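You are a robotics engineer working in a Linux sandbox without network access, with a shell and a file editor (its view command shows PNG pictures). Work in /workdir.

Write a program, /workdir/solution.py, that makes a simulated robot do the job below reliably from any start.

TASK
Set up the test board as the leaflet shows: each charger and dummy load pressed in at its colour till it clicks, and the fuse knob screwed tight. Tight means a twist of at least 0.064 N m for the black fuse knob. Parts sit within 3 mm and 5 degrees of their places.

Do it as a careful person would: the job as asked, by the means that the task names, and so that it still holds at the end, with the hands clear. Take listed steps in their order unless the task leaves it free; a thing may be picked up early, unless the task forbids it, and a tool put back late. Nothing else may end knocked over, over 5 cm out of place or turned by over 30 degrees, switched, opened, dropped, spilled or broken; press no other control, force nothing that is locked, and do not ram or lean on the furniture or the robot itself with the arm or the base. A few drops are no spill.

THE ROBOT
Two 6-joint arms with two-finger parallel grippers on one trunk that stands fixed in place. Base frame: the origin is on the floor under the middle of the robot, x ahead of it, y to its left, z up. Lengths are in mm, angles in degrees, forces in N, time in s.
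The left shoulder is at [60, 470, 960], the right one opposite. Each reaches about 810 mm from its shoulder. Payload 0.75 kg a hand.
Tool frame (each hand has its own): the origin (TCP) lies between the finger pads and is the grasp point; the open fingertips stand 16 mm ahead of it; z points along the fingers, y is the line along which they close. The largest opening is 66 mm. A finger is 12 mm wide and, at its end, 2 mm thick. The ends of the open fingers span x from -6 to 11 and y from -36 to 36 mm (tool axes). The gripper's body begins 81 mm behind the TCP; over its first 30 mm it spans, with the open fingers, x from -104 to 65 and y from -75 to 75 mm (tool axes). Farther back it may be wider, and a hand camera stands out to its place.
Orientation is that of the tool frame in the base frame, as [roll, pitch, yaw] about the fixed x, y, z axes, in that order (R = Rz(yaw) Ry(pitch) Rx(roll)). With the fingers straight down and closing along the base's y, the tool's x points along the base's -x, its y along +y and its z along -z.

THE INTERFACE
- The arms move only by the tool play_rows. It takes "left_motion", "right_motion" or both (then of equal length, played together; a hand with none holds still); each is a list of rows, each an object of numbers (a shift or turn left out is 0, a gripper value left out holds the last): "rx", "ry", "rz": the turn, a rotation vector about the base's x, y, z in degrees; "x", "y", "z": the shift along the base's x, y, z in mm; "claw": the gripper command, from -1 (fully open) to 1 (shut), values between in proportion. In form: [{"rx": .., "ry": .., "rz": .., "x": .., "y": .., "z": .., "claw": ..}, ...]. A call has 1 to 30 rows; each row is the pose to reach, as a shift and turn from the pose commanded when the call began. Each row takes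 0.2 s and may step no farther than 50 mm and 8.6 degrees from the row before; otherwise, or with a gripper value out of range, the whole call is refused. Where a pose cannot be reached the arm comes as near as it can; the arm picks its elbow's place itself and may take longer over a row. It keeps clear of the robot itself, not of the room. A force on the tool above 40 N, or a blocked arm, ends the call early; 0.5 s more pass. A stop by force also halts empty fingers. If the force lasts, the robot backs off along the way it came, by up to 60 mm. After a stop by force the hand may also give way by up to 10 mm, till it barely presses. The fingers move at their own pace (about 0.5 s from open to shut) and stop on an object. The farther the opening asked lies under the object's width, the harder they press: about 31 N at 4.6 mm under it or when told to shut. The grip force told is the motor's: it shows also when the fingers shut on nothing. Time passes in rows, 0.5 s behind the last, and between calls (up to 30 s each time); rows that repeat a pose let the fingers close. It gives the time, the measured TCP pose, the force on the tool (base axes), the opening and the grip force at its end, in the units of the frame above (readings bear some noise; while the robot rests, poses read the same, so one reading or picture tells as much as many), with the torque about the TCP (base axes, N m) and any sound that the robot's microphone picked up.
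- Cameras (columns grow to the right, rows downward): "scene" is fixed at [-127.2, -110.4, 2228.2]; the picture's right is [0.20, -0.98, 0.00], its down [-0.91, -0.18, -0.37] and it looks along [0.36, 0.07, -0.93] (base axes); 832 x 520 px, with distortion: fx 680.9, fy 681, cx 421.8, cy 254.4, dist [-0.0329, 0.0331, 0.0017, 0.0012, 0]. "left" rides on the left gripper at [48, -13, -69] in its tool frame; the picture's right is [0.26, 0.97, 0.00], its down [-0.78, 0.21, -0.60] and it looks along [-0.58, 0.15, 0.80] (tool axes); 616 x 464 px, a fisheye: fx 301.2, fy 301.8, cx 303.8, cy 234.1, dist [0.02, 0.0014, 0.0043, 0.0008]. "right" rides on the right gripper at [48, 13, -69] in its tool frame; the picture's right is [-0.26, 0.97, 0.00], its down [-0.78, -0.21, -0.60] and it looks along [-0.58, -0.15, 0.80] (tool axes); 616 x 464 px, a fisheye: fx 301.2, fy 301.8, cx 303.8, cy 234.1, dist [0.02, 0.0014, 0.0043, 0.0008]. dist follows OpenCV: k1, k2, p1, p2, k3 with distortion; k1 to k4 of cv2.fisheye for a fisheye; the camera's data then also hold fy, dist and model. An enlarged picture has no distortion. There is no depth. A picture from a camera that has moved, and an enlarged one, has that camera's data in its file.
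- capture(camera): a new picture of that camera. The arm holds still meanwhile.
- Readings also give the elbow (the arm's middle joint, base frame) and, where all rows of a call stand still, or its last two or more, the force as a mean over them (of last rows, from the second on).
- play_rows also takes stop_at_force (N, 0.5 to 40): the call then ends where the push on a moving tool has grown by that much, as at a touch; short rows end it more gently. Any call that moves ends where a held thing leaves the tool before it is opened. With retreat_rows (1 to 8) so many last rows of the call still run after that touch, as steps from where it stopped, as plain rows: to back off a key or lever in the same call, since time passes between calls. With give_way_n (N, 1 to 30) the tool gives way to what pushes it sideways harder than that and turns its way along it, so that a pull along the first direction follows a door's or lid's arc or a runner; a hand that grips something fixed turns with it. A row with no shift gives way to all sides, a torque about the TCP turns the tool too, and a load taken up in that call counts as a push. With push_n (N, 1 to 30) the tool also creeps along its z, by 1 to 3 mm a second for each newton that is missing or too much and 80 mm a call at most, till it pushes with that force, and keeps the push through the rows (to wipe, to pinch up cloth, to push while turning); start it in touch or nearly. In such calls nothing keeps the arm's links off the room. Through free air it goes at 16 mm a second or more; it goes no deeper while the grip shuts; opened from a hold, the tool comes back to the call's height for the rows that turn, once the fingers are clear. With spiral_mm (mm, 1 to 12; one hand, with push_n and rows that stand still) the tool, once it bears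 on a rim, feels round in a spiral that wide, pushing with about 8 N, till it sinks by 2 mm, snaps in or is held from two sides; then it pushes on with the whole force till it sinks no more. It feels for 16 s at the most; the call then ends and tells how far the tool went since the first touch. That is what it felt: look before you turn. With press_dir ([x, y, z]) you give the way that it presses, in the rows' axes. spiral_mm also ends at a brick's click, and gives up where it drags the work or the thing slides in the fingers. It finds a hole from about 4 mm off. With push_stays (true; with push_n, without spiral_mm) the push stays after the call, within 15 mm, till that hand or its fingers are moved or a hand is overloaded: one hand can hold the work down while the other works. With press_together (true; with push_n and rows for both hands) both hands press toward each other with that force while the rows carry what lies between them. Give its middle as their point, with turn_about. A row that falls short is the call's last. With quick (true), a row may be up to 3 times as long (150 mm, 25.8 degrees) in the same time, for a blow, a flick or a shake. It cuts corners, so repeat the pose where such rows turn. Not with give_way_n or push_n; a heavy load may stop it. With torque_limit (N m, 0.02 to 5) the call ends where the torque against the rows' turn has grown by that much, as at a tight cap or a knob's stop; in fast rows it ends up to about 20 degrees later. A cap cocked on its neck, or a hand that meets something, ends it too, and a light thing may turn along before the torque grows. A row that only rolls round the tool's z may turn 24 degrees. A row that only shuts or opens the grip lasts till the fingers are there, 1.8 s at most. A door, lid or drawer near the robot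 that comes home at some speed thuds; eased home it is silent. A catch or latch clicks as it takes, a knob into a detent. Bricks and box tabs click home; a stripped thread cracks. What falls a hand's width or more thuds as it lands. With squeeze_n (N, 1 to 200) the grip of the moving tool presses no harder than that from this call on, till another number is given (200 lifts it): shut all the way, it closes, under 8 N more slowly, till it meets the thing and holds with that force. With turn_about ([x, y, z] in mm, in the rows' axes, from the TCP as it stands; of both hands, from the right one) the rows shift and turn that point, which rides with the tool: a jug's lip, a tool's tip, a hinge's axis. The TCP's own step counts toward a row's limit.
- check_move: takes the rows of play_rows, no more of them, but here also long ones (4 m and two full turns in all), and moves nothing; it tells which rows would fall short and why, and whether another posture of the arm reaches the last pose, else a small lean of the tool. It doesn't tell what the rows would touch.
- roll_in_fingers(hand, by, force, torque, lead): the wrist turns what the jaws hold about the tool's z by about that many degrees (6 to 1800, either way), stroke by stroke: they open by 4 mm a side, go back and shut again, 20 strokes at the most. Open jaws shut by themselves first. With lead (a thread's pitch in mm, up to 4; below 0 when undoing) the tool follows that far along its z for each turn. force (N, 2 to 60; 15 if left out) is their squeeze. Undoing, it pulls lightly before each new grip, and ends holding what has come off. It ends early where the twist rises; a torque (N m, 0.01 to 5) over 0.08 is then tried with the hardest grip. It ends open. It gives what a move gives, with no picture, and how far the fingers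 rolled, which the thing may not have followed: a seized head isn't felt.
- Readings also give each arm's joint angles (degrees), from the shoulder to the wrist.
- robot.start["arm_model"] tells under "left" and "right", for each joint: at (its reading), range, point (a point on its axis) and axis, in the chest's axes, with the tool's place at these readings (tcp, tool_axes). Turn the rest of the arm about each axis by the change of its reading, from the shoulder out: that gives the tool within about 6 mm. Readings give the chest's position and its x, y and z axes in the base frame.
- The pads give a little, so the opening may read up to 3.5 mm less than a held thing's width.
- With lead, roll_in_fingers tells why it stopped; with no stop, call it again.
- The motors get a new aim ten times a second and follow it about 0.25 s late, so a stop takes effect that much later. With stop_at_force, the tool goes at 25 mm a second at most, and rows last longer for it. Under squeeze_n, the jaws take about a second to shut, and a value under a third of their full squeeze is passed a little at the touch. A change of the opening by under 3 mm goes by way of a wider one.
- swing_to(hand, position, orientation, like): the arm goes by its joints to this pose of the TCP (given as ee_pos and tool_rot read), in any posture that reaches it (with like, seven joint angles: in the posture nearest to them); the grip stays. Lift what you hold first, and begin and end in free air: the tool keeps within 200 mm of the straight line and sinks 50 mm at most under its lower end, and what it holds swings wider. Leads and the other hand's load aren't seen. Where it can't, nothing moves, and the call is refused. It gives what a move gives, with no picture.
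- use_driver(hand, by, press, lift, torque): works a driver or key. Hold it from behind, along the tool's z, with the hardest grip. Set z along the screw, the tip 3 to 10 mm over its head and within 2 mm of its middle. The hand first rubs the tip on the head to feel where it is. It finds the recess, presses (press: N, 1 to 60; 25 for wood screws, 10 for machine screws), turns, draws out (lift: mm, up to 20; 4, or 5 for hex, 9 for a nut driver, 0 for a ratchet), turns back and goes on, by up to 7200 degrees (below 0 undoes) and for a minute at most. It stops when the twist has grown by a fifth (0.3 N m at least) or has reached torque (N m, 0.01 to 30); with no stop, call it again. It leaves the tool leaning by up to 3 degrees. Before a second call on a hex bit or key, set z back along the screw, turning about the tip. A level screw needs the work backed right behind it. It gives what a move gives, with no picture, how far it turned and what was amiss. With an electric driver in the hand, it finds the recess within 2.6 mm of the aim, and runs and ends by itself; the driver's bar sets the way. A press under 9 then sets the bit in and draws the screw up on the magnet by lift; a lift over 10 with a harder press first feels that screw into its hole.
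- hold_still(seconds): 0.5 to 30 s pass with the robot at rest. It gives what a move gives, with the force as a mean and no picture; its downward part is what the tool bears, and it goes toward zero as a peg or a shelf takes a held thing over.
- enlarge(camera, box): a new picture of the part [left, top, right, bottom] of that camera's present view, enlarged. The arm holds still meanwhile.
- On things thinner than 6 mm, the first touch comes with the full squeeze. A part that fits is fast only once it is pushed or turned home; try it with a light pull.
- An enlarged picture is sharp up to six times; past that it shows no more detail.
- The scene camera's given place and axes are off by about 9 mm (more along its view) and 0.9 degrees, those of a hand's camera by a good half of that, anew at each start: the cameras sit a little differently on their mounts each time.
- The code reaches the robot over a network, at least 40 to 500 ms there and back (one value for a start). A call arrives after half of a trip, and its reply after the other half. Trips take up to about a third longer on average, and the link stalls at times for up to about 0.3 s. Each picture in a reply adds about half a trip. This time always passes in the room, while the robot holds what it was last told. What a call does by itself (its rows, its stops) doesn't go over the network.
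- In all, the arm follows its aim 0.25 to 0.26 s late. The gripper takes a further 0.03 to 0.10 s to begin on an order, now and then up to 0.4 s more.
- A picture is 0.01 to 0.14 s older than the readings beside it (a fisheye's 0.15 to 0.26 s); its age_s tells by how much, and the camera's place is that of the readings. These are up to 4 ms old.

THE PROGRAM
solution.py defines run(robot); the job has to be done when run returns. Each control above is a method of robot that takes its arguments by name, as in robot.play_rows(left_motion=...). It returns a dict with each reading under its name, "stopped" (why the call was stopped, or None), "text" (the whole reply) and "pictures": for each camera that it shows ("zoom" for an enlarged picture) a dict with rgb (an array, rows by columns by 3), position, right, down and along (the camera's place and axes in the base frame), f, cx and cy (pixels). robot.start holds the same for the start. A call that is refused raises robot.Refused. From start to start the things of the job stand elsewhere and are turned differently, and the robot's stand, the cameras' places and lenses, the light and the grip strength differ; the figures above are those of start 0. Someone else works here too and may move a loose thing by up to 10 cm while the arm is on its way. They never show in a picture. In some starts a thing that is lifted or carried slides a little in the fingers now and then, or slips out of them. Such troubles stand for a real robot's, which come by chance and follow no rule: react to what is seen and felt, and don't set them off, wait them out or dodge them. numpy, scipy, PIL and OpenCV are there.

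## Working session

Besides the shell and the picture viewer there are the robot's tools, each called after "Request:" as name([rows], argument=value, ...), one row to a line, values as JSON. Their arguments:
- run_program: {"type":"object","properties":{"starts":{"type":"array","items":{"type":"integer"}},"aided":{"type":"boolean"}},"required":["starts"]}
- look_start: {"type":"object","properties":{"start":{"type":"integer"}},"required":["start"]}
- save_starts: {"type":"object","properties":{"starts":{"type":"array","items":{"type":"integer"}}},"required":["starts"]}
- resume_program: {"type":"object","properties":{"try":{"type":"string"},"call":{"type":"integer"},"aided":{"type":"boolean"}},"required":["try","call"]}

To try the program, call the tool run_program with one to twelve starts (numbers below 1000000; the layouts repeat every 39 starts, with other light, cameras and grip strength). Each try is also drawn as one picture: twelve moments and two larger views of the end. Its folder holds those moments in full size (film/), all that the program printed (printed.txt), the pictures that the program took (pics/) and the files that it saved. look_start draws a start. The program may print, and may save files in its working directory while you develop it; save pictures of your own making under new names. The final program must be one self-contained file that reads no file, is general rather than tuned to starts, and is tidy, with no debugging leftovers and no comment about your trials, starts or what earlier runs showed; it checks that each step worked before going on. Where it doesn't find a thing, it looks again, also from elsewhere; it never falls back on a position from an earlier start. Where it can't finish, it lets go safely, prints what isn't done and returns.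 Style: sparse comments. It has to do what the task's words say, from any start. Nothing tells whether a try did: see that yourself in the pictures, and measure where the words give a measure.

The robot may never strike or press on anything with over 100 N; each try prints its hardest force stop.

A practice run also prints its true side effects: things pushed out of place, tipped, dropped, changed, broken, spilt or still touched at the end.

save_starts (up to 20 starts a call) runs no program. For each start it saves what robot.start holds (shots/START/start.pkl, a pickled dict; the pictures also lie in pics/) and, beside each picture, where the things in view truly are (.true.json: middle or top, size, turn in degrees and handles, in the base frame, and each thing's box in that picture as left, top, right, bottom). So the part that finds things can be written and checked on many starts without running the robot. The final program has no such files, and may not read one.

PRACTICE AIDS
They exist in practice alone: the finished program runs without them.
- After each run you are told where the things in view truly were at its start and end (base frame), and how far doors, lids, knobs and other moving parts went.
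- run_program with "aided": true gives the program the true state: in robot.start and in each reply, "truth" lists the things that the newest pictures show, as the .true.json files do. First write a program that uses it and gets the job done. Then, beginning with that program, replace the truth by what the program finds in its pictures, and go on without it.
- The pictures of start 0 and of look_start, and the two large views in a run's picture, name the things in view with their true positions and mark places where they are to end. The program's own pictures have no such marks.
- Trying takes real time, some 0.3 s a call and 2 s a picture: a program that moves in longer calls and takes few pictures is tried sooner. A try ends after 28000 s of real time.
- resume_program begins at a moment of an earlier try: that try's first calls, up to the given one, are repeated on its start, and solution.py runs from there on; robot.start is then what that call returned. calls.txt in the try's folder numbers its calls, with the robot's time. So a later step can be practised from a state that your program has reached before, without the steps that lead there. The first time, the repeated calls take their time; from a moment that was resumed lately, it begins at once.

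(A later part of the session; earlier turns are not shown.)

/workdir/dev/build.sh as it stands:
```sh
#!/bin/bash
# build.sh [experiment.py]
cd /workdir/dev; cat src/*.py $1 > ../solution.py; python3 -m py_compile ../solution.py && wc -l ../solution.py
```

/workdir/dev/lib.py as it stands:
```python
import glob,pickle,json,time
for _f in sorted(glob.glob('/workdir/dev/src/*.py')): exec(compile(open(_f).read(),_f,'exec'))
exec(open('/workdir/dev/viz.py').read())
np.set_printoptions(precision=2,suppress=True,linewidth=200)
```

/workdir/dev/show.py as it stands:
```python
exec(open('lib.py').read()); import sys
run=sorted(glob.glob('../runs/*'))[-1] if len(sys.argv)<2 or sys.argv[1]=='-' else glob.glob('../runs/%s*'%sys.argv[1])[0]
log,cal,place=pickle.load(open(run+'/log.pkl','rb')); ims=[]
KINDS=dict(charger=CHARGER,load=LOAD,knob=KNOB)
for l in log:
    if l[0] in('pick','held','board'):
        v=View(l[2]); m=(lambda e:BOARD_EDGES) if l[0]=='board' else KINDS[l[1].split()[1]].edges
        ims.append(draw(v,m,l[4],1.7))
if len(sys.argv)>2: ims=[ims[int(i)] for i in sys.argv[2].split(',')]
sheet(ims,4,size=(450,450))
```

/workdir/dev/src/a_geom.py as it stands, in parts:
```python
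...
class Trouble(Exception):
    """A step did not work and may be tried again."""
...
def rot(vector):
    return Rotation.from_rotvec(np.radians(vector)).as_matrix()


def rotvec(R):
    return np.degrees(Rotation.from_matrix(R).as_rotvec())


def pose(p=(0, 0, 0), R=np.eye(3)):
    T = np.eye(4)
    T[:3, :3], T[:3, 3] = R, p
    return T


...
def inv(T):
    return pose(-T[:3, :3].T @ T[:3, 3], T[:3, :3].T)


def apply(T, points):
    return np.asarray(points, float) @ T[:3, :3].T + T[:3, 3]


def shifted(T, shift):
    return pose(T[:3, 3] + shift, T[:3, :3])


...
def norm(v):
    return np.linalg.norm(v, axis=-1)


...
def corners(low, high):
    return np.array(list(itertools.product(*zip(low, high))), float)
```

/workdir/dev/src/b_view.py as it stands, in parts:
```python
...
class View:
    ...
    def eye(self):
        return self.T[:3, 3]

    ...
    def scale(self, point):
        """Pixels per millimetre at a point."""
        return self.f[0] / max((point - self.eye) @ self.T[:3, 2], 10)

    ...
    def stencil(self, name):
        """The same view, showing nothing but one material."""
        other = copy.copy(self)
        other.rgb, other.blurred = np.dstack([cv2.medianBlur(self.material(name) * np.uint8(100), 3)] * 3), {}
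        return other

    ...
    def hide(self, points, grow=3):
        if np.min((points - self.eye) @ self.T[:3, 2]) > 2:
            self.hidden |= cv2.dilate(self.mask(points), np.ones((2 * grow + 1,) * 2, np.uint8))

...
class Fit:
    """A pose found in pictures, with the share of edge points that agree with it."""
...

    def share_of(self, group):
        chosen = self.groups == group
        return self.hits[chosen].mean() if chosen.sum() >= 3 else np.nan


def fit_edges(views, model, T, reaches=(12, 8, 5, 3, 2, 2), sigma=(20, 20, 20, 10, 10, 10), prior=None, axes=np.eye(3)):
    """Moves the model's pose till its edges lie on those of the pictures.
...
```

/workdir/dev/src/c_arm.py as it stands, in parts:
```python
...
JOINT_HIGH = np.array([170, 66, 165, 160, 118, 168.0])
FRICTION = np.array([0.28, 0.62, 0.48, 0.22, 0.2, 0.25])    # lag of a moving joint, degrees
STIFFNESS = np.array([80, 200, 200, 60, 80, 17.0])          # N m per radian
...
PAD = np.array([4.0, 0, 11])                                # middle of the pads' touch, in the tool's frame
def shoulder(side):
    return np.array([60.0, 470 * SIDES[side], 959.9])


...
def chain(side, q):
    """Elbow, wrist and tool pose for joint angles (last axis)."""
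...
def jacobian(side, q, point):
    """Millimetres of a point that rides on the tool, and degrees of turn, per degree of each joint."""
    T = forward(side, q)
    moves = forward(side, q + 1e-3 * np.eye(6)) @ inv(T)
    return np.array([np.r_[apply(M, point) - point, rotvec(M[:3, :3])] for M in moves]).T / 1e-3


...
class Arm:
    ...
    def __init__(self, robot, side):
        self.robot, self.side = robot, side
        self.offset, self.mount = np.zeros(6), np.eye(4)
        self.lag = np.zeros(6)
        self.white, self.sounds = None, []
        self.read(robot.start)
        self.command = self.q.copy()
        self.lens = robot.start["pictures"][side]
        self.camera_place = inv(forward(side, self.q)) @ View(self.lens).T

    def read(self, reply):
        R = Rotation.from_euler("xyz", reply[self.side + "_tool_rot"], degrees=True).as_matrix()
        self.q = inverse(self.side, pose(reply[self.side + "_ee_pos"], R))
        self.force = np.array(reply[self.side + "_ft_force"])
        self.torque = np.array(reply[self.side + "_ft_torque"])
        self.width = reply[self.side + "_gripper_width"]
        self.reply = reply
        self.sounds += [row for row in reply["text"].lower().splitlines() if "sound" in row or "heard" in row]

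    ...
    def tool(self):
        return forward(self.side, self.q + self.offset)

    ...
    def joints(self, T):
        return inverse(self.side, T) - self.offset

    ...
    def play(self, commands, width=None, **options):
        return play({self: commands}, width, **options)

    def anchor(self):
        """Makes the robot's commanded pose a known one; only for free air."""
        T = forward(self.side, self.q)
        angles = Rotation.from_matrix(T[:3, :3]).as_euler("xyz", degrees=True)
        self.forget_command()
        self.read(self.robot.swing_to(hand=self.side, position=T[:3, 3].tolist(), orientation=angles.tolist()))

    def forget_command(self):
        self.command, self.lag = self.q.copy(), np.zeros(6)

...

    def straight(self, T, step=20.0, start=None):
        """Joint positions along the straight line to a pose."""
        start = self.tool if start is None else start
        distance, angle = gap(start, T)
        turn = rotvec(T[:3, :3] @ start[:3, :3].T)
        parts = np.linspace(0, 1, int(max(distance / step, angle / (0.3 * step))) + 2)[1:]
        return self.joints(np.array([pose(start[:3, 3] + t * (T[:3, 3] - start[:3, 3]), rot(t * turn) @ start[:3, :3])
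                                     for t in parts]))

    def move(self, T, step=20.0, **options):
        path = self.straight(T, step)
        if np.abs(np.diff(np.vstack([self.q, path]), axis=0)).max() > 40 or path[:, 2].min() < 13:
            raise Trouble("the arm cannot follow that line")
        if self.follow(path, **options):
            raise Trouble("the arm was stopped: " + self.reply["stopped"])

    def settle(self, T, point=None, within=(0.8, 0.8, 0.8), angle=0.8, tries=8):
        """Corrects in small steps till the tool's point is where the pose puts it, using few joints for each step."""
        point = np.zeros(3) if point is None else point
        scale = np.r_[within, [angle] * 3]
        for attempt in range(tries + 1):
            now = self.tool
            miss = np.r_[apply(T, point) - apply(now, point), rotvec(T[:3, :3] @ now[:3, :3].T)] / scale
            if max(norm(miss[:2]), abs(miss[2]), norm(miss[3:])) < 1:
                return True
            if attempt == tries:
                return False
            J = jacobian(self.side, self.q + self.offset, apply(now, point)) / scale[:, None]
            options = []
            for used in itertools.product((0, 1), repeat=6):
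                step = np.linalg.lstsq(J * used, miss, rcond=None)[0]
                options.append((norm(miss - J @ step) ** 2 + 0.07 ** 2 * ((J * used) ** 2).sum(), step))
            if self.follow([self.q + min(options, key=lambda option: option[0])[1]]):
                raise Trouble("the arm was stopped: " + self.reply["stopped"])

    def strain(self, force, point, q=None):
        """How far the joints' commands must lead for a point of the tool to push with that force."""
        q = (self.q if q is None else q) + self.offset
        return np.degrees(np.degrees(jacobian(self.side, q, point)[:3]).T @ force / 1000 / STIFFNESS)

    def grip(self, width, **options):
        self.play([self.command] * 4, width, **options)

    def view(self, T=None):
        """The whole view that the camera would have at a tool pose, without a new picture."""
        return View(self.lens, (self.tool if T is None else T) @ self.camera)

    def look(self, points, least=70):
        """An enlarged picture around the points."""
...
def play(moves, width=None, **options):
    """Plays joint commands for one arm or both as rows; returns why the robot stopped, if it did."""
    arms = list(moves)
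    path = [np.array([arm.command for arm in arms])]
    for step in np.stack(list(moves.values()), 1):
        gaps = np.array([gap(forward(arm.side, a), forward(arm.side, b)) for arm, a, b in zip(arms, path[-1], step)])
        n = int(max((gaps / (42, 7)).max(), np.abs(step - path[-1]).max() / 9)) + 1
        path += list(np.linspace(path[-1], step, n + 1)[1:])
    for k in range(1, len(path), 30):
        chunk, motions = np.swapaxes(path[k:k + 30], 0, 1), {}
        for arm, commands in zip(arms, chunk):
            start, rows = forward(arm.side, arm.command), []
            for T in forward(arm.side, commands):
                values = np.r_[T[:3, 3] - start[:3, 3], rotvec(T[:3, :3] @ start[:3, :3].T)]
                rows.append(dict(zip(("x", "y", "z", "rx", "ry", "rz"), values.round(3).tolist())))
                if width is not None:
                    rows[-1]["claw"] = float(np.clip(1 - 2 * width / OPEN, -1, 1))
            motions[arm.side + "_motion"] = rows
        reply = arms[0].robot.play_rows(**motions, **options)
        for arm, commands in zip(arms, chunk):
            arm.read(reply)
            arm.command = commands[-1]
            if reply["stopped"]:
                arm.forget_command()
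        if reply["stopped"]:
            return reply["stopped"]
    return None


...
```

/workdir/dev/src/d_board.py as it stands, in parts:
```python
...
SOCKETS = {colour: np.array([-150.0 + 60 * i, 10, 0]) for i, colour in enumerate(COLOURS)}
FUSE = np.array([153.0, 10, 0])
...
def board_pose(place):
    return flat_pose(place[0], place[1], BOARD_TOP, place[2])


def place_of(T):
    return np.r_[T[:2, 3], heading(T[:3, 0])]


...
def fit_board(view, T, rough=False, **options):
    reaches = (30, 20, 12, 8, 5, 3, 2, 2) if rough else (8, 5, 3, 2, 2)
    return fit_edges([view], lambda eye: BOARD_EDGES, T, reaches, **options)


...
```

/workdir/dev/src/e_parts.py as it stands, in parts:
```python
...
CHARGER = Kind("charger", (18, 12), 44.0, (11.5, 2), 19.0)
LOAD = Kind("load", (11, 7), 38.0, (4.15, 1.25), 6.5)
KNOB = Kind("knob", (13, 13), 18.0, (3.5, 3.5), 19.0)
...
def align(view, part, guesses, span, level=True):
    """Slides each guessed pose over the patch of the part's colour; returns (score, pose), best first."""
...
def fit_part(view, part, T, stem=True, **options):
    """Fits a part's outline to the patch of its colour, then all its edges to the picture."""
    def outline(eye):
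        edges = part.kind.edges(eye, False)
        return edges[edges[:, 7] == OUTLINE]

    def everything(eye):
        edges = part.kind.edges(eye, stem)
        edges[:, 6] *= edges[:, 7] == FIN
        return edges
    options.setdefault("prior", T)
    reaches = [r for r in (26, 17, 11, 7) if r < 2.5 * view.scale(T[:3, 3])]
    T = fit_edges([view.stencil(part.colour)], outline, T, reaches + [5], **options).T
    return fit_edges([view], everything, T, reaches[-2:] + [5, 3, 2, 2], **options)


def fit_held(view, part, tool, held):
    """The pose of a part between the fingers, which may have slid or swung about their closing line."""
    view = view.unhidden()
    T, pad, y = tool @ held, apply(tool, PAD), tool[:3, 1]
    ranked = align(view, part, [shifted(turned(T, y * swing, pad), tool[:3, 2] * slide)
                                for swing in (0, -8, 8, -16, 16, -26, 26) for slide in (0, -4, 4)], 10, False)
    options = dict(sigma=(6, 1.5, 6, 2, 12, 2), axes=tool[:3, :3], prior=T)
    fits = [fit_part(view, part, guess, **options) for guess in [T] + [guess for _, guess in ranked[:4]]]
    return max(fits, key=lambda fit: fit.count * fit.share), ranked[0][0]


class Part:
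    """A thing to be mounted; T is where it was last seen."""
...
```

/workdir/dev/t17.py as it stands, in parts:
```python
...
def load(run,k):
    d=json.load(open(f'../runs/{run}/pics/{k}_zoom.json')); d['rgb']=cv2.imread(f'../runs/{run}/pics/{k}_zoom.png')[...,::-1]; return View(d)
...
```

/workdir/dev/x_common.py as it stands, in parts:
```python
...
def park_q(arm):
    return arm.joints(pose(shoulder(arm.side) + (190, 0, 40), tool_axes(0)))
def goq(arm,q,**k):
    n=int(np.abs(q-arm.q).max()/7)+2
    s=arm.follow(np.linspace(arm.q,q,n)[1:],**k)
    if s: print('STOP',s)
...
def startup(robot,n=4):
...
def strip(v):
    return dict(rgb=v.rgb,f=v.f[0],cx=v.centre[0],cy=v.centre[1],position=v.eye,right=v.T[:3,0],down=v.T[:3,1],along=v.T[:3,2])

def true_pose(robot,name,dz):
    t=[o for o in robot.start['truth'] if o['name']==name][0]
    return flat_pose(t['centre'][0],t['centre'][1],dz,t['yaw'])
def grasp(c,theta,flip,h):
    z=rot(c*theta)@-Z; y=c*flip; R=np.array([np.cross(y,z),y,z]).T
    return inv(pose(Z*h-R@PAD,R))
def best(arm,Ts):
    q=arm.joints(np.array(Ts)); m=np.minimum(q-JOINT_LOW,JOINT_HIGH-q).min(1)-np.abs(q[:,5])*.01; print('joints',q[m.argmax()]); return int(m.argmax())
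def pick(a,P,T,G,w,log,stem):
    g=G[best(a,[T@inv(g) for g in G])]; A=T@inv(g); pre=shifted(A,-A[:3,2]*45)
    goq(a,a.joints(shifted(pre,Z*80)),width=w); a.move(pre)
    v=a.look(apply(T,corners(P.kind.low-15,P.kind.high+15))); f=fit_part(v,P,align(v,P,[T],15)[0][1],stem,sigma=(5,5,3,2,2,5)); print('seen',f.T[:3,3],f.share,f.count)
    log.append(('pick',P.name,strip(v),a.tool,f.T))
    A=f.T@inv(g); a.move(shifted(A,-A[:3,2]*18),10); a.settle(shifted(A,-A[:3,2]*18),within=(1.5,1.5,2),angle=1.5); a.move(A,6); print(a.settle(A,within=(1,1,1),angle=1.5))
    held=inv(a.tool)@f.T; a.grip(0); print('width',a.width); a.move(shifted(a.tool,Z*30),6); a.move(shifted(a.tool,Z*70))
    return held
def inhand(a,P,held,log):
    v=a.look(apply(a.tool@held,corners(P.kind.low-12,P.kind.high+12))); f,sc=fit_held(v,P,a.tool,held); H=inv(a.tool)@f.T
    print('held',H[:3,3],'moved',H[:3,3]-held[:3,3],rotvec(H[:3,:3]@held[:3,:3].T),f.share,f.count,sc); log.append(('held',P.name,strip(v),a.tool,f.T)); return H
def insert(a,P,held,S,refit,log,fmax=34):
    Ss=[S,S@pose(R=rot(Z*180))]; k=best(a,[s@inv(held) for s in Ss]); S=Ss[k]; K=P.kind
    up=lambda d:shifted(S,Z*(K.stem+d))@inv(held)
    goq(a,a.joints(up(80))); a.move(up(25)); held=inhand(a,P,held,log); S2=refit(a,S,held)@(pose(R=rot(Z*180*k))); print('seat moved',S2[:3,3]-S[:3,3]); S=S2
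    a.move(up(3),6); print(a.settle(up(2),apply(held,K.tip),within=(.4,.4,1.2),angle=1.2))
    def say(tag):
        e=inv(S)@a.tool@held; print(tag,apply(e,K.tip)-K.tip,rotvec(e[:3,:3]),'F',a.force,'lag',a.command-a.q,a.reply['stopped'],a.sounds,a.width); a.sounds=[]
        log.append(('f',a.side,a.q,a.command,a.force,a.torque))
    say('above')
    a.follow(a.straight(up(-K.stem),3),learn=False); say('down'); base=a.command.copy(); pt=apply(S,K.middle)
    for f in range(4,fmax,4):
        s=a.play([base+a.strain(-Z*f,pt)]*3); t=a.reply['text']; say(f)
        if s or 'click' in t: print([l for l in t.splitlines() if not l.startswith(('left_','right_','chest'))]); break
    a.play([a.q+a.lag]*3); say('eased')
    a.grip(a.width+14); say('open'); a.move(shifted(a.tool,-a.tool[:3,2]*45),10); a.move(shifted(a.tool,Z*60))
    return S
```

```bash
cd /workdir/dev; python3 - <<'E'
s=open('src/c_arm.py').read()
s=s.replace("FRICTION = np.array([0.28, 0.62, 0.48, 0.22, 0.2, 0.25])    # lag of a moving joint, degrees","FRICTION = np.array([0.28, 0.6, 0.4, 0.16, 0.16, 0.2])      # lag of a moving joint, degrees")
s=s.replace("        self.lag = np.zeros(6)\n","        self.sag, self.friction = np.zeros(6), FRICTION.copy()\n")
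s=s.replace("        self.forget_command()\n        self.read(self.robot.swing_to","        self.command = self.q.copy()\n        self.read(self.robot.swing_to")
s=s.replace('''            arm.command = commands[-1]
            if reply["stopped"]:
                arm.forget_command()
''','''            arm.command = arm.q.copy() if "now the measured" in (reply["stopped"] or "") else commands[-1]
''')
a=s.index("    def forget_command"); b=s.index("    def straight")
s=s[:a]+'''    def lead(self, q, way=0):
        """How far the command must be ahead of joints that move that way; the shoulder's grows with its load."""
        out = norm((chain(self.side, q)[1] - shoulder(self.side))[:2]) / 400 - 1
        return self.sag + way * self.friction + np.array([0, 0.68, 0, 0, 0, 0]) * out * (0.55 * way - 1)

    def follow(self, path, learn=True, width=None, **options):
        """Moves along joint positions, leading each joint by its sag and friction."""
        commands, start, last, way = [], self.q, self.q, np.zeros(6)
        for q in path:
            way = np.where(np.abs(q - last) > 0.02, np.sign(q - last), way)
            commands.append(q + self.lead(q, way))
            last = q
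        stopped = self.play(commands + commands[-1:], width, **options)
        if learn and not stopped:
            error = (self.command - self.q - self.lead(self.q, way)) * np.abs(way)
            if np.abs(self.q - start).max() > 4:
                self.sag = self.sag + 0.85 * error
            else:
                self.sag = self.sag + 0.35 * error
                self.friction = np.clip(self.friction + 0.35 * error * way, 0.5 * FRICTION, 1.7 * FRICTION)
        return stopped

'''+s[b:]
a=s.index("    def settle"); b=s.index("    def strain")
s=s[:a]+'''    def settle(self, T, point=PAD, within=(1.0, 1.5), angle=1.5, tries=8, glide=Z):
        """Corrects in small steps, each with few joints, till the tool's point is where the pose puts it.

        within gives the tolerances across the direction glide and in height."""
        weights = np.diag(1 / np.r_[within[0], within, [angle] * 3])
        weights[:2, 2] = -glide[:2] / glide[2] / within[0]
        for attempt in range(tries + 1):
            now = self.tool
            miss = weights @ np.r_[apply(T, point) - apply(now, point), rotvec(T[:3, :3] @ now[:3, :3].T)]
            worst = max(norm(miss[:2]), abs(miss[2]), norm(miss[3:]))
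            if worst < 1 + 0.06 * attempt or attempt == tries:
                return worst
            J = weights @ jacobian(self.side, self.q + self.offset, apply(now, point))
            options = []
            for used in itertools.product((0, 1), repeat=6):
                step = np.linalg.lstsq(J * used, miss, rcond=None)[0]
                options.append((norm(miss - J @ step) ** 2 + 0.1 ** 2 * ((J * used) ** 2).sum(), step))
            self.go([self.q + min(options[1:], key=lambda option: option[0])[1]])

'''+s[b:]
s=s.replace('''        if self.follow(path, **options):
            raise Trouble("the arm was stopped: " + self.reply["stopped"])
''','''        self.go(path, **options)

    def go(self, path, **options):
        if self.follow(path, **options):
            raise Trouble("the arm was stopped: " + self.reply["stopped"])
''')
s=s.replace('''self.sounds += [row for row in reply["text"].lower().splitlines() if "sound" in row or "heard" in row]''','''self.sounds += " ".join(row for row in reply["text"].splitlines() if row.startswith("heard")).split()[1:]''')
open('src/c_arm.py','w').write(s)

s=open('src/e_parts.py').read()
a=s.index("    options.setdefault(\"prior\", T)\n    reaches = [r for r in (26"); b=s.index("def fit_held")
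s=s[:a]+'''    options.setdefault("prior", T)
    reaches = [r for r in (26, 17, 11, 7) if r < 2.5 * view.scale(T[:3, 3])]
    snug = fit_edges([view.stencil(part.colour)], outline, T, reaches + [5], **options).T
    return max(fit_edges([view], everything, snug, reaches[-2:] + [5, 3, 2, 2], **options),
               fit_edges([view], everything, T, reaches + [5, 3, 2, 2], **options), key=Fit.merit)


'''+s[b:]
s=s.replace("key=lambda fit: fit.count * fit.share","key=Fit.merit")
open('src/e_parts.py','w').write(s)
s=open('src/d_board.py').read().replace("key=lambda fit: fit.count * fit.share","key=Fit.merit"); open('src/d_board.py','w').write(s)
s=open('src/b_view.py').read().replace("    def share_of(","    def merit(self):\n        return self.count * self.share\n\n    def share_of("); open('src/b_view.py','w').write(s)

s=open('x_common.py').read()
a=s.index("def pick("); s=s[:a]+'''def pick(a,P,T,G,w,log,stem):
    g=G[best(a,[T@inv(g) for g in G])]; A=T@inv(g); pre=shifted(A,Z*50)
    goq(a,a.joints(shifted(pre,Z*70)),width=w); a.move(pre)
    v=a.look(apply(T,corners(P.kind.low-15,P.kind.high+15))); f=max([fit_part(v,P,t,stem,sigma=(5,5,3,2,2,5)) for t in (T,align(v,P,[T],15)[0][1])],key=Fit.merit); print('seen',f.T[:3,3],f.share,f.count)
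    log.append(('pick',P.name,strip(v),a.tool,f.T))
    A=f.T@inv(g); a.move(shifted(A,Z*25),10); print(a.settle(shifted(A,Z*25),within=(1,3))); a.move(shifted(A,Z*1.5),6); print(a.tool[:3,3]-A[:3,3],a.settle(A))
    held=inv(a.tool)@f.T; a.grip(0); print('width',a.width); a.move(shifted(a.tool,Z*30),6); a.move(shifted(a.tool,Z*70))
    return held
def inhand(a,P,held,v,log):
    f,sc=fit_held(v,P,a.tool,held); H=inv(a.tool)@f.T
    print('held',H[:3,3],'moved',H[:3,3]-held[:3,3],rotvec(H[:3,:3]@held[:3,:3].T),f.share,f.count,sc); log.append(('held',P.name,strip(v),a.tool,f.T)); return H
def insert(a,P,held,S,refit,log,fmax=26):
    Ss=[S,S@pose(R=rot(Z*180))]; k=best(a,[s@inv(held) for s in Ss]); S=Ss[k]; K=P.kind
    up=lambda d:shifted(S,Z*(K.stem+d))@inv(held)
    goq(a,a.joints(up(80))); a.move(up(25)); v=a.look(np.vstack([apply(a.tool@held,K.hull),apply(S,corners((-45,-45,0),(45,45,0)))]))
    held=inhand(a,P,held,v,log); v.hide(apply(a.tool@held,K.body),4); S2=refit(a,v)@(pose(R=rot(Z*180*k))); print('seat moved',S2[:3,3]-S[:3,3]); S=S2
    def say(tag):
        e=inv(S)@a.tool@held; print(tag,apply(e,K.tip)-K.tip,rotvec(e[:3,:3]),'F',a.force,'lag',a.command-a.q-a.lead(a.q),a.reply['stopped'],a.sounds,a.width,a.reply['time_s']); a.sounds=[]
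        log.append(('f',a.side,a.q,a.command,a.force,a.torque))
    glide=jacobian(a.side,a.q+a.offset,S[:3,3])[:3,1]; rate=-glide[2]; glide=glide/glide[2]
    H=shifted(up(0),glide*3.5); a.move(shifted(H,Z*4),6); say('near'); print(a.settle(H,apply(held,K.tip),(.5,1.5),1.3,12,glide)); say('above')
    h=apply(a.tool@held,K.tip)[2]-S[2,3]
    a.go([a.q+np.eye(6)[1]*(h+3)/rate*t for t in (.3,.6,1)],learn=False); say('in')
    a.go(a.straight(shifted(a.tool,Z*(S[2,3]-(a.tool@held)[2,3])),3),learn=False); say('down'); base=a.command.copy(); pt=apply(S,K.middle)
    for f in range(4,fmax,3):
        s=a.play([base+a.strain(-Z*f,pt)]*3); t=a.reply['text']; say(f)
        if s or 'heard' in t: break
    a.play([a.q+a.lead(a.q)]*3); say('eased')
    a.grip(a.width+10); say('open'); a.move(shifted(a.tool,Z*45),10); a.move(shifted(a.tool,Z*50))
    return S
'''
open('x_common.py','w').write(s)
E
cat > e7.py <<'E'
def run(robot):
    arms,place=startup(robot,3); L,R=arms; log=[]; B=board_pose(place); print('=====')
    def on_board(c):
        def refit(a,v):
            f=fit_board(v,B,True,sigma=(5,5,3,1,1,2)); print('board',place_of(f.T),f.T[2,3],f.share,f.count,f.spread); log.append(('board','',strip(v),a.tool,f.T)); return f.T@pose(c)
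        return refit
    try:
        P=Part(CHARGER,'green'); held=pick(L,P,true_pose(robot,'green charger',776),[grasp(X,t,f,28) for f in(1,-1) for t in (40,-40)],46,log,False)
        S=insert(L,P,held,B@pose(SOCKETS['green']),on_board(SOCKETS['green']),log)
        goq(L,park_q(L))
        Q=Part(LOAD,'green'); held=pick(R,Q,true_pose(robot,'green dummy load',776),[grasp(Y,t,f,22) for f in(1,-1) for t in (25,-25)],30,log,False)
        def on_charger(a,v):
            C=B@pose(SOCKETS['green']); f=max([fit_part(v,P,t,False,sigma=(3,3,3,1,1,2)) for t in (C,align(v,P,[C],8)[0][1])],key=Fit.merit); print('charger',f.T[:3,3],f.share,f.count,f.spread); log.append(('pick',P.name,strip(v),a.tool,f.T)); return f.T@pose(Z*44)
        insert(R,Q,held,B@pose(SOCKETS['green']+Z*44),on_charger,log)
        N=Part(KNOB,'black'); T=true_pose(robot,'black fuse knob',776); held=pick(R,N,T,[pose((0,0,20.5),rot(Y*180)@rot(Z*a)) for a in (0,90,180,270)],40,log,False)
        insert(R,N,held,B@pose(FUSE),on_board(FUSE),log,6)
    finally:
        pickle.dump((log,[(a.offset,a.mount,a.white) for a in arms],place),open('log.pkl','wb'))
E
cat > out.sh <<'E'
#!/bin/bash
cd /workdir; d=$(ls -d runs/* | tail -1); echo $d; sed -n '/=====/,$p' $d/printed.txt | cut -c1-${1:-210}
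E
chmod +x out.sh; ./build.sh "x_common.py e7.py"
```

```text
916 ../solution.py
```

Request:
run_program(starts=[0], aided=true)

```text
start 0: the program ran to its end; ended at 233 s after 98 calls; force stops 0; side effects: none; picture: runs/013_start0/film.png
truly, at the start (base frame, mm): test board middle [406.0, 100.0, 772.0], turned -117.0 degrees; red charger middle [460.0, 366.0, 788.0], turned -90.0 degrees; red dummy load middle [387.0, -234.0, 792.0], turned -101.0 degrees; white charger middle [356.0, 508.0, 762.0], turned 87.0 degrees; white dummy load middle [529.0, -191.0, 792.0], turned -101.0 degrees; blue charger middle [622.0, 448.0, 762.0], turned 88.0 degrees; blue dummy load middle [399.0, -167.0, 792.0], turned -101.0 degrees; yellow charger middle [462.0, 521.0, 762.0], turned 148.0 degrees; yellow dummy load middle [452.0, -246.0, 792.0], turned -101.0 degrees; green charger middle [394.0, 366.0, 788.0], turned -90.0 degrees; green dummy load middle [464.0, -179.0, 792.0], turned -101.0 degrees; black fuse knob middle [517.0, -258.0, 775.0], turned -101.0 degrees; charger block middle [460.0, 400.0, 763.0], turned -90.0 degrees; free end of the full spare tape roll middle [274.0, 790.0, 984.0], turned to 0.0 degrees (shut -10.0, open 178.0); packing tape roll middle [535.0, 604.0, 774.0], turned -77.0 degrees; full spare tape roll middle [260.0, 850.0, 984.0], turned -90.0 degrees
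truly, at the end (base frame, mm): test board middle [406.0, 100.0, 772.0], turned -117.0 degrees; red charger middle [460.0, 367.0, 788.0], turned -90.0 degrees; red dummy load middle [387.0, -234.0, 792.0], turned -101.0 degrees; white charger middle [356.0, 508.0, 762.0], turned 87.0 degrees; white dummy load middle [529.0, -191.0, 792.0], turned -101.0 degrees; blue charger middle [622.0, 448.0, 762.0], turned 88.0 degrees; blue dummy load middle [399.0, -167.0, 792.0], turned -101.0 degrees; yellow charger middle [462.0, 521.0, 762.0], turned 148.0 degrees; yellow dummy load middle [452.0, -246.0, 792.0], turned -101.0 degrees; green charger middle [374.0, 16.0, 808.0], turned 63.0 degrees; green dummy load middle [374.0, 16.0, 855.0], turned -117.0 degrees; black fuse knob middle [346.0, -41.0, 799.0], turned 64.0 degrees; load block middle [458.0, -212.0, 763.0], turned -101.0 degrees; free end of the full spare tape roll middle [274.0, 790.0, 984.0], turned to 0.0 degrees (shut -10.0, open 178.0); charger block middle [460.0, 401.0, 763.0], turned -90.0 degrees; full spare tape roll middle [260.0, 850.0, 984.0], turned -90.0 degrees
truly, parts that move: free end of the full spare tape roll turns from -10 (shut) to 178 (open) degrees: 0 at the start, 0 to 0 on the way, 0 at the end; gashed adapter box lid turns from 0 (shut) to 170 (open) degrees: -0 at the start, -0 to -0 on the way, -0 at the end; small flat box lid turns from 0 (shut) to 170 (open) degrees: -0 at the start, -0 to -0 on the way, -0 at the end
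35.01 78.18  8.7  45.03 -8.92]
held [12.9   0.43 31.21] moved [-0.23 -0.15  0.16] [-1.    0.25 -0.11] 0.8444444444444444 114 0.7304701209068298
charger [375.75  19.31 794.62] 0.9493670886075949 150 [0.07 0.09 0.26 0.12 0.11 0.12]
seat moved [-0.32 -0.02 -0.38]
near [ 0.02  0.34 14.17] [ 0.01 -0.16 -0.11] F [2.1 0.5 4. ] lag [ 0.29  0.74  0.44 -0.14 -0.17  0.18] None [] 12.5 171.7
1.0422452461738887
above [-0.1   0.23  8.79] [ 0.07 -0.25 -0.2 ] F [-4.7 -7.1  0.7] lag [-0.06  0.72 -0.2   0.36 -0.06 -0.48] None [] 12.5 172.9
in [-0.39  0.43  4.42] [-0.04 -0.45 -0.15] F [-0.9 -2.2  1.9] lag [ 0.06  0.71  0.13 -0.19  0.19  0.22] None [] 12.5 174.6
down [-0.89  0.31  1.27] [ 0.15 -0.28  0.11] F [ 1.2 -0.1  4.6] lag [-0.05  0.85  0.45  0.08 -0.02 -0.14] None [] 12.5 176.0
4 [-1.34  0.04 -0.37] [0.15 0.03 0.06] F [-2.1 -3.   7.4] lag [-0.08  1.48  0.49  0.03  0.95 -0.18] None ['snap'] 12.5 177.5
eased [-1.41 -0.27 -0.5 ] [0.07 0.03 0.09] F [ 2.2  3.1 -1.1] lag [ 0.01 -0.02  0.02 -0.15 -0.01  0.12] None [] 12.5 178.9
open [-1.83 -0.25 -0.29] [0.07 0.13 0.1 ] F [ 1.3  3.  -0.6] lag [ 0.01 -0.02  0.03 -0.17  0.08  0.14] None [] 23.0 180.8
joints [22.49 41.46 78.43  3.99 63.02 37.64]
seen [ 523.48 -251.47  774.21] 0.8588235294117647 73
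0.9592554415523012
[-0.44  0.43  1.14] 0.7669660929028244
width 24.5
joints [ 53.92  42.29  72.51   3.86  67.97 -95.56]
held [-0.02  0.66 19.57] moved [ 0.57  0.95 -2.06] [ 0.49 -2.27  0.02] 0.7263157894736842 69 0.5156379342079163
board [ 406.54  103.55 -116.15] 795.6803370866122 0.7560975609756098 62 [0.17 0.09 0.59 0.27 0.21 0.07]
seat moved [ 0.21 -0.45  0.18]
near [-0.44 -0.75 24.59] [-0.03  0.38  0.19] F [-0.8 -1.1  1. ] lag [ 0.31  0.62  0.42 -0.11 -0.25  0.46] None [] 24.5 216.7
0.33745115690234756
above [ 0.91 -0.29 22.18] [ 0.08  0.26 -0.1 ] F [-2.7 -3.6 -2. ] lag [-0.02 -0.   -0.47 -0.01 -0.03 -0.02] None [] 24.5 220.5
in [-0.5  -0.36 17.21] [ 0.11  0.76 -0.08] F [-4.9 -5.7  0.9] lag [ 0.02  0.81 -0.01  0.03  0.05  0.02] None [] 24.5 222.1
down [ 0.19 -0.14  4.04] [ 0.15  0.45 -0.05] F [0.  0.2 8. ] lag [ 0.01  1.13  0.43 -0.09 -0.37  0.41] None [] 24.5 224.4
4 [ 0.17 -0.33  4.06] [ 0.06  0.45 -0.15] F [ 0.9  2.4 12.9] lag [-0.01  1.74  0.72  0.05 -0.36  0.25] None [] 24.5 225.8
eased [-0.26 -0.31  4.15] [ 0.06  0.55 -0.06] F [-3.2 -4.2 -2. ] lag [-0.    0.01  0.    0.01 -0.11  0.09] None [] 24.5 227.3
open [ 0.01 -0.4   4.45] [ 0.05  0.55 -0.06] F [-0.3 -0.5 -0.7] lag [ 0.   -0.02  0.12  0.01 -0.2   0.1 ] None [] 34.4 229.1
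```

```bash
cd /workdir/dev; ./out.sh; python3 show.py
```

```text
runs/013_start0
=====
joints [-13.77  41.83  85.31  -6.62  91.17  -9.43]
seen [391.11 373.54 774.78] 0.9037037037037037 122
0.935783222730481
[-0.09  0.62  0.59] 0.6295168247441828
width 34.9
joints [-65.34  32.29  99.59  61.54  26.12  92.47]
held [-16.41   0.98  33.32] moved [-1.78  1.66  0.56] [-0.12  0.9   0.31] 0.9212598425196851 117 0.77128005027771
board [ 406.89  101.95 -116.21] 795.7904904185293 1.0 53 [0.17 0.16 0.83 0.67 0.37 0.13]
seat moved [ 0.45 -2.01  0.77]
near [-1.54 -4.21 29.42] [-0.62  0.35  0.06] F [-4.4  9.7  1.4] lag [ 0.2   0.51 -0.51 -0.3  -0.12  0.14] None [] 34.9 112.4
1.3587537365972795
above [ 0.02 -0.96 22.56] [ 0.49 -0.43 -0.41] F [-1.1  2.4  0.7] lag [-0.08 -0.01  0.03  0.25 -0.14  0.03] None [] 34.9 119.9
in [ 0.91 -0.12 17.07] [ 0.77 -0.83 -0.49] F [-0.3  0.6  1.9] lag [ 0.03  0.61 -0.04 -0.46  0.08  0.35] None [] 34.9 121.5
down [ 0.08 -0.13  5.52] [ 0.28 -0.77 -0.7 ] F [-3.5  1.8  9.5] lag [ 0.15  1.25  0.3  -0.17 -0.2   0.03] None [] 34.9 123.8
4 [ 0.22 -0.43  3.18] [ 0.16 -0.93 -0.76] F [-2.2  1.1 12. ] lag [ 0.19  1.55  0.65 -1.24 -0.02  0.79] None [] 34.9 125.3
7 [ 0.38  0.04 -0.45] [ 0.45 -0.94 -0.66] F [-0.1 -1.1 10.5] lag [ 0.16  1.59  1.04 -1.32  0.1   0.87] None ['snap'] 34.9 126.7
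eased [ 0.57  0.22 -0.27] [ 0.57 -0.79 -0.39] F [-1.5 -0.6 -1. ] lag [-0.03  0.04  0.04  0.34 -0.09 -0.05] None [] 34.9 128.3
open [ 0.79  0.68 -0.56] [ 0.54 -1.25 -1.01] F [-0.6  0.1  0.7] lag [ 0.01  0.05 -0.08  0.13 -0.02 -0.56] None [] 45.2 130.2
joints [ 25.72  31.92  98.06  35.99  41.02 -72.51]
seen [ 470.19 -173.08  775.11] 0.9037037037037037 122
1.0403910918204546
[-0.75  0.22  2.32] 0.5576162986202176
width 12.5
joints [53.6  35.01 78.18  8.7  45.03 -8.92]
held [12.9   0.43 31.21] moved [-0.23 -0.15  0.16] [-1.    0.25 -0.11] 0.8444444444444444 114 0.7304701209068298
charger [375.75  19.31 794.62] 0.9493670886075949 150 [0.07 0.09 0.26 0.12 0.11 0.12]
seat moved [-0.32 -0.02 -0.38]
near [ 0.02  0.34 14.17] [ 0.01 -0.16 -0.11] F [2.1 0.5 4. ] lag [ 0.29  0.74  0.44 -0.14 -0.17  0.18] None [] 12.5 171.7
1.0422452461738887
above [-0.1   0.23  8.79] [ 0.07 -0.25 -0.2 ] F [-4.7 -7.1  0.7] lag [-0.06  0.72 -0.2   0.36 -0.06 -0.48] None [] 12.5 172.9
in [-0.39  0.43  4.42] [-0.04 -0.45 -0.15] F [-0.9 -2.2  1.9] lag [ 0.06  0.71  0.13 -0.19  0.19  0.22] None [] 12.5 174.6
down [-0.89  0.31  1.27] [ 0.15 -0.28  0.11] F [ 1.2 -0.1  4.6] lag [-0.05  0.85  0.45  0.08 -0.02 -0.14] None [] 12.5 176.0
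4 [-1.34  0.04 -0.37] [0.15 0.03 0.06] F [-2.1 -3.   7.4] lag [-0.08  1.48  0.49  0.03  0.95 -0.18] None ['snap'] 12.5 177.5
eased [-1.41 -0.27 -0.5 ] [0.07 0.03 0.09] F [ 2.2  3.1 -1.1] lag [ 0.01 -0.02  0.02 -0.15 -0.01  0.12] None [] 12.5 178.9
open [-1.83 -0.25 -0.29] [0.07 0.13 0.1 ] F [ 1.3  3.  -0.6] lag [ 0.01 -0.02  0.03 -0.17  0.08  0.14] None [] 23.0 180.8
joints [22.49 41.46 78.43  3.99 63.02 37.64]
seen [ 523.48 -251.47  774.21] 0.8588235294117647 73
0.9592554415523012
[-0.44  0.43  1.14] 0.7669660929028244
width 24.5
joints [ 53.92  42.29  72.51   3.86  67.97 -95.56]
held [-0.02  0.66 19.57] moved [ 0.57  0.95 -2.06] [ 0.49 -2.27  0.02] 0.7263157894736842 69 0.5156379342079163
board [ 406.54  103.55 -116.15] 795.6803370866122 0.7560975609756098 62 [0.17 0.09 0.59 0.27 0.21 0.07]
seat moved [ 0.21 -0.45  0.18]
near [-0.44 -0.75 24.59] [-0.03  0.38  0.19] F [-0.8 -1.1  1. ] lag [ 0.31  0.62  0.42 -0.11 -0.25  0.46] None [] 24.5 216.7
0.33745115690234756
above [ 0.91 -0.29 22.18] [ 0.08  0.26 -0.1 ] F [-2.7 -3.6 -2. ] lag [-0.02 -0.   -0.47 -0.01 -0.03 -0.02] None [] 24.5 220.5
in [-0.5  -0.36 17.21] [ 0.11  0.76 -0.08] F [-4.9 -5.7  0.9] lag [ 0.02  0.81 -0.01  0.03  0.05  0.02] None [] 24.5 222.1
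down [ 0.19 -0.14  4.04] [ 0.15  0.45 -0.05] F [0.  0.2 8. ] lag [ 0.01  1.13  0.43 -0.09 -0.37  0.41] None [] 24.5 224.4
4 [ 0.17 -0.33  4.06] [ 0.06  0.45 -0.15] F [ 0.9  2.4 12.9] lag [-0.01  1.74  0.72  0.05 -0.36  0.25] None [] 24.5 225.8
eased [-0.26 -0.31  4.15] [ 0.06  0.55 -0.06] F [-3.2 -4.2 -2. ] lag [-0.    0.01  0.    0.01 -0.11  0.09] None [] 24.5 227.3
open [ 0.01 -0.4   4.45] [ 0.05  0.55 -0.06] F [-0.3 -0.5 -0.7] lag [ 0.   -0.02  0.12  0.01 -0.2   0.1 ] None [] 34.4 229.1
```

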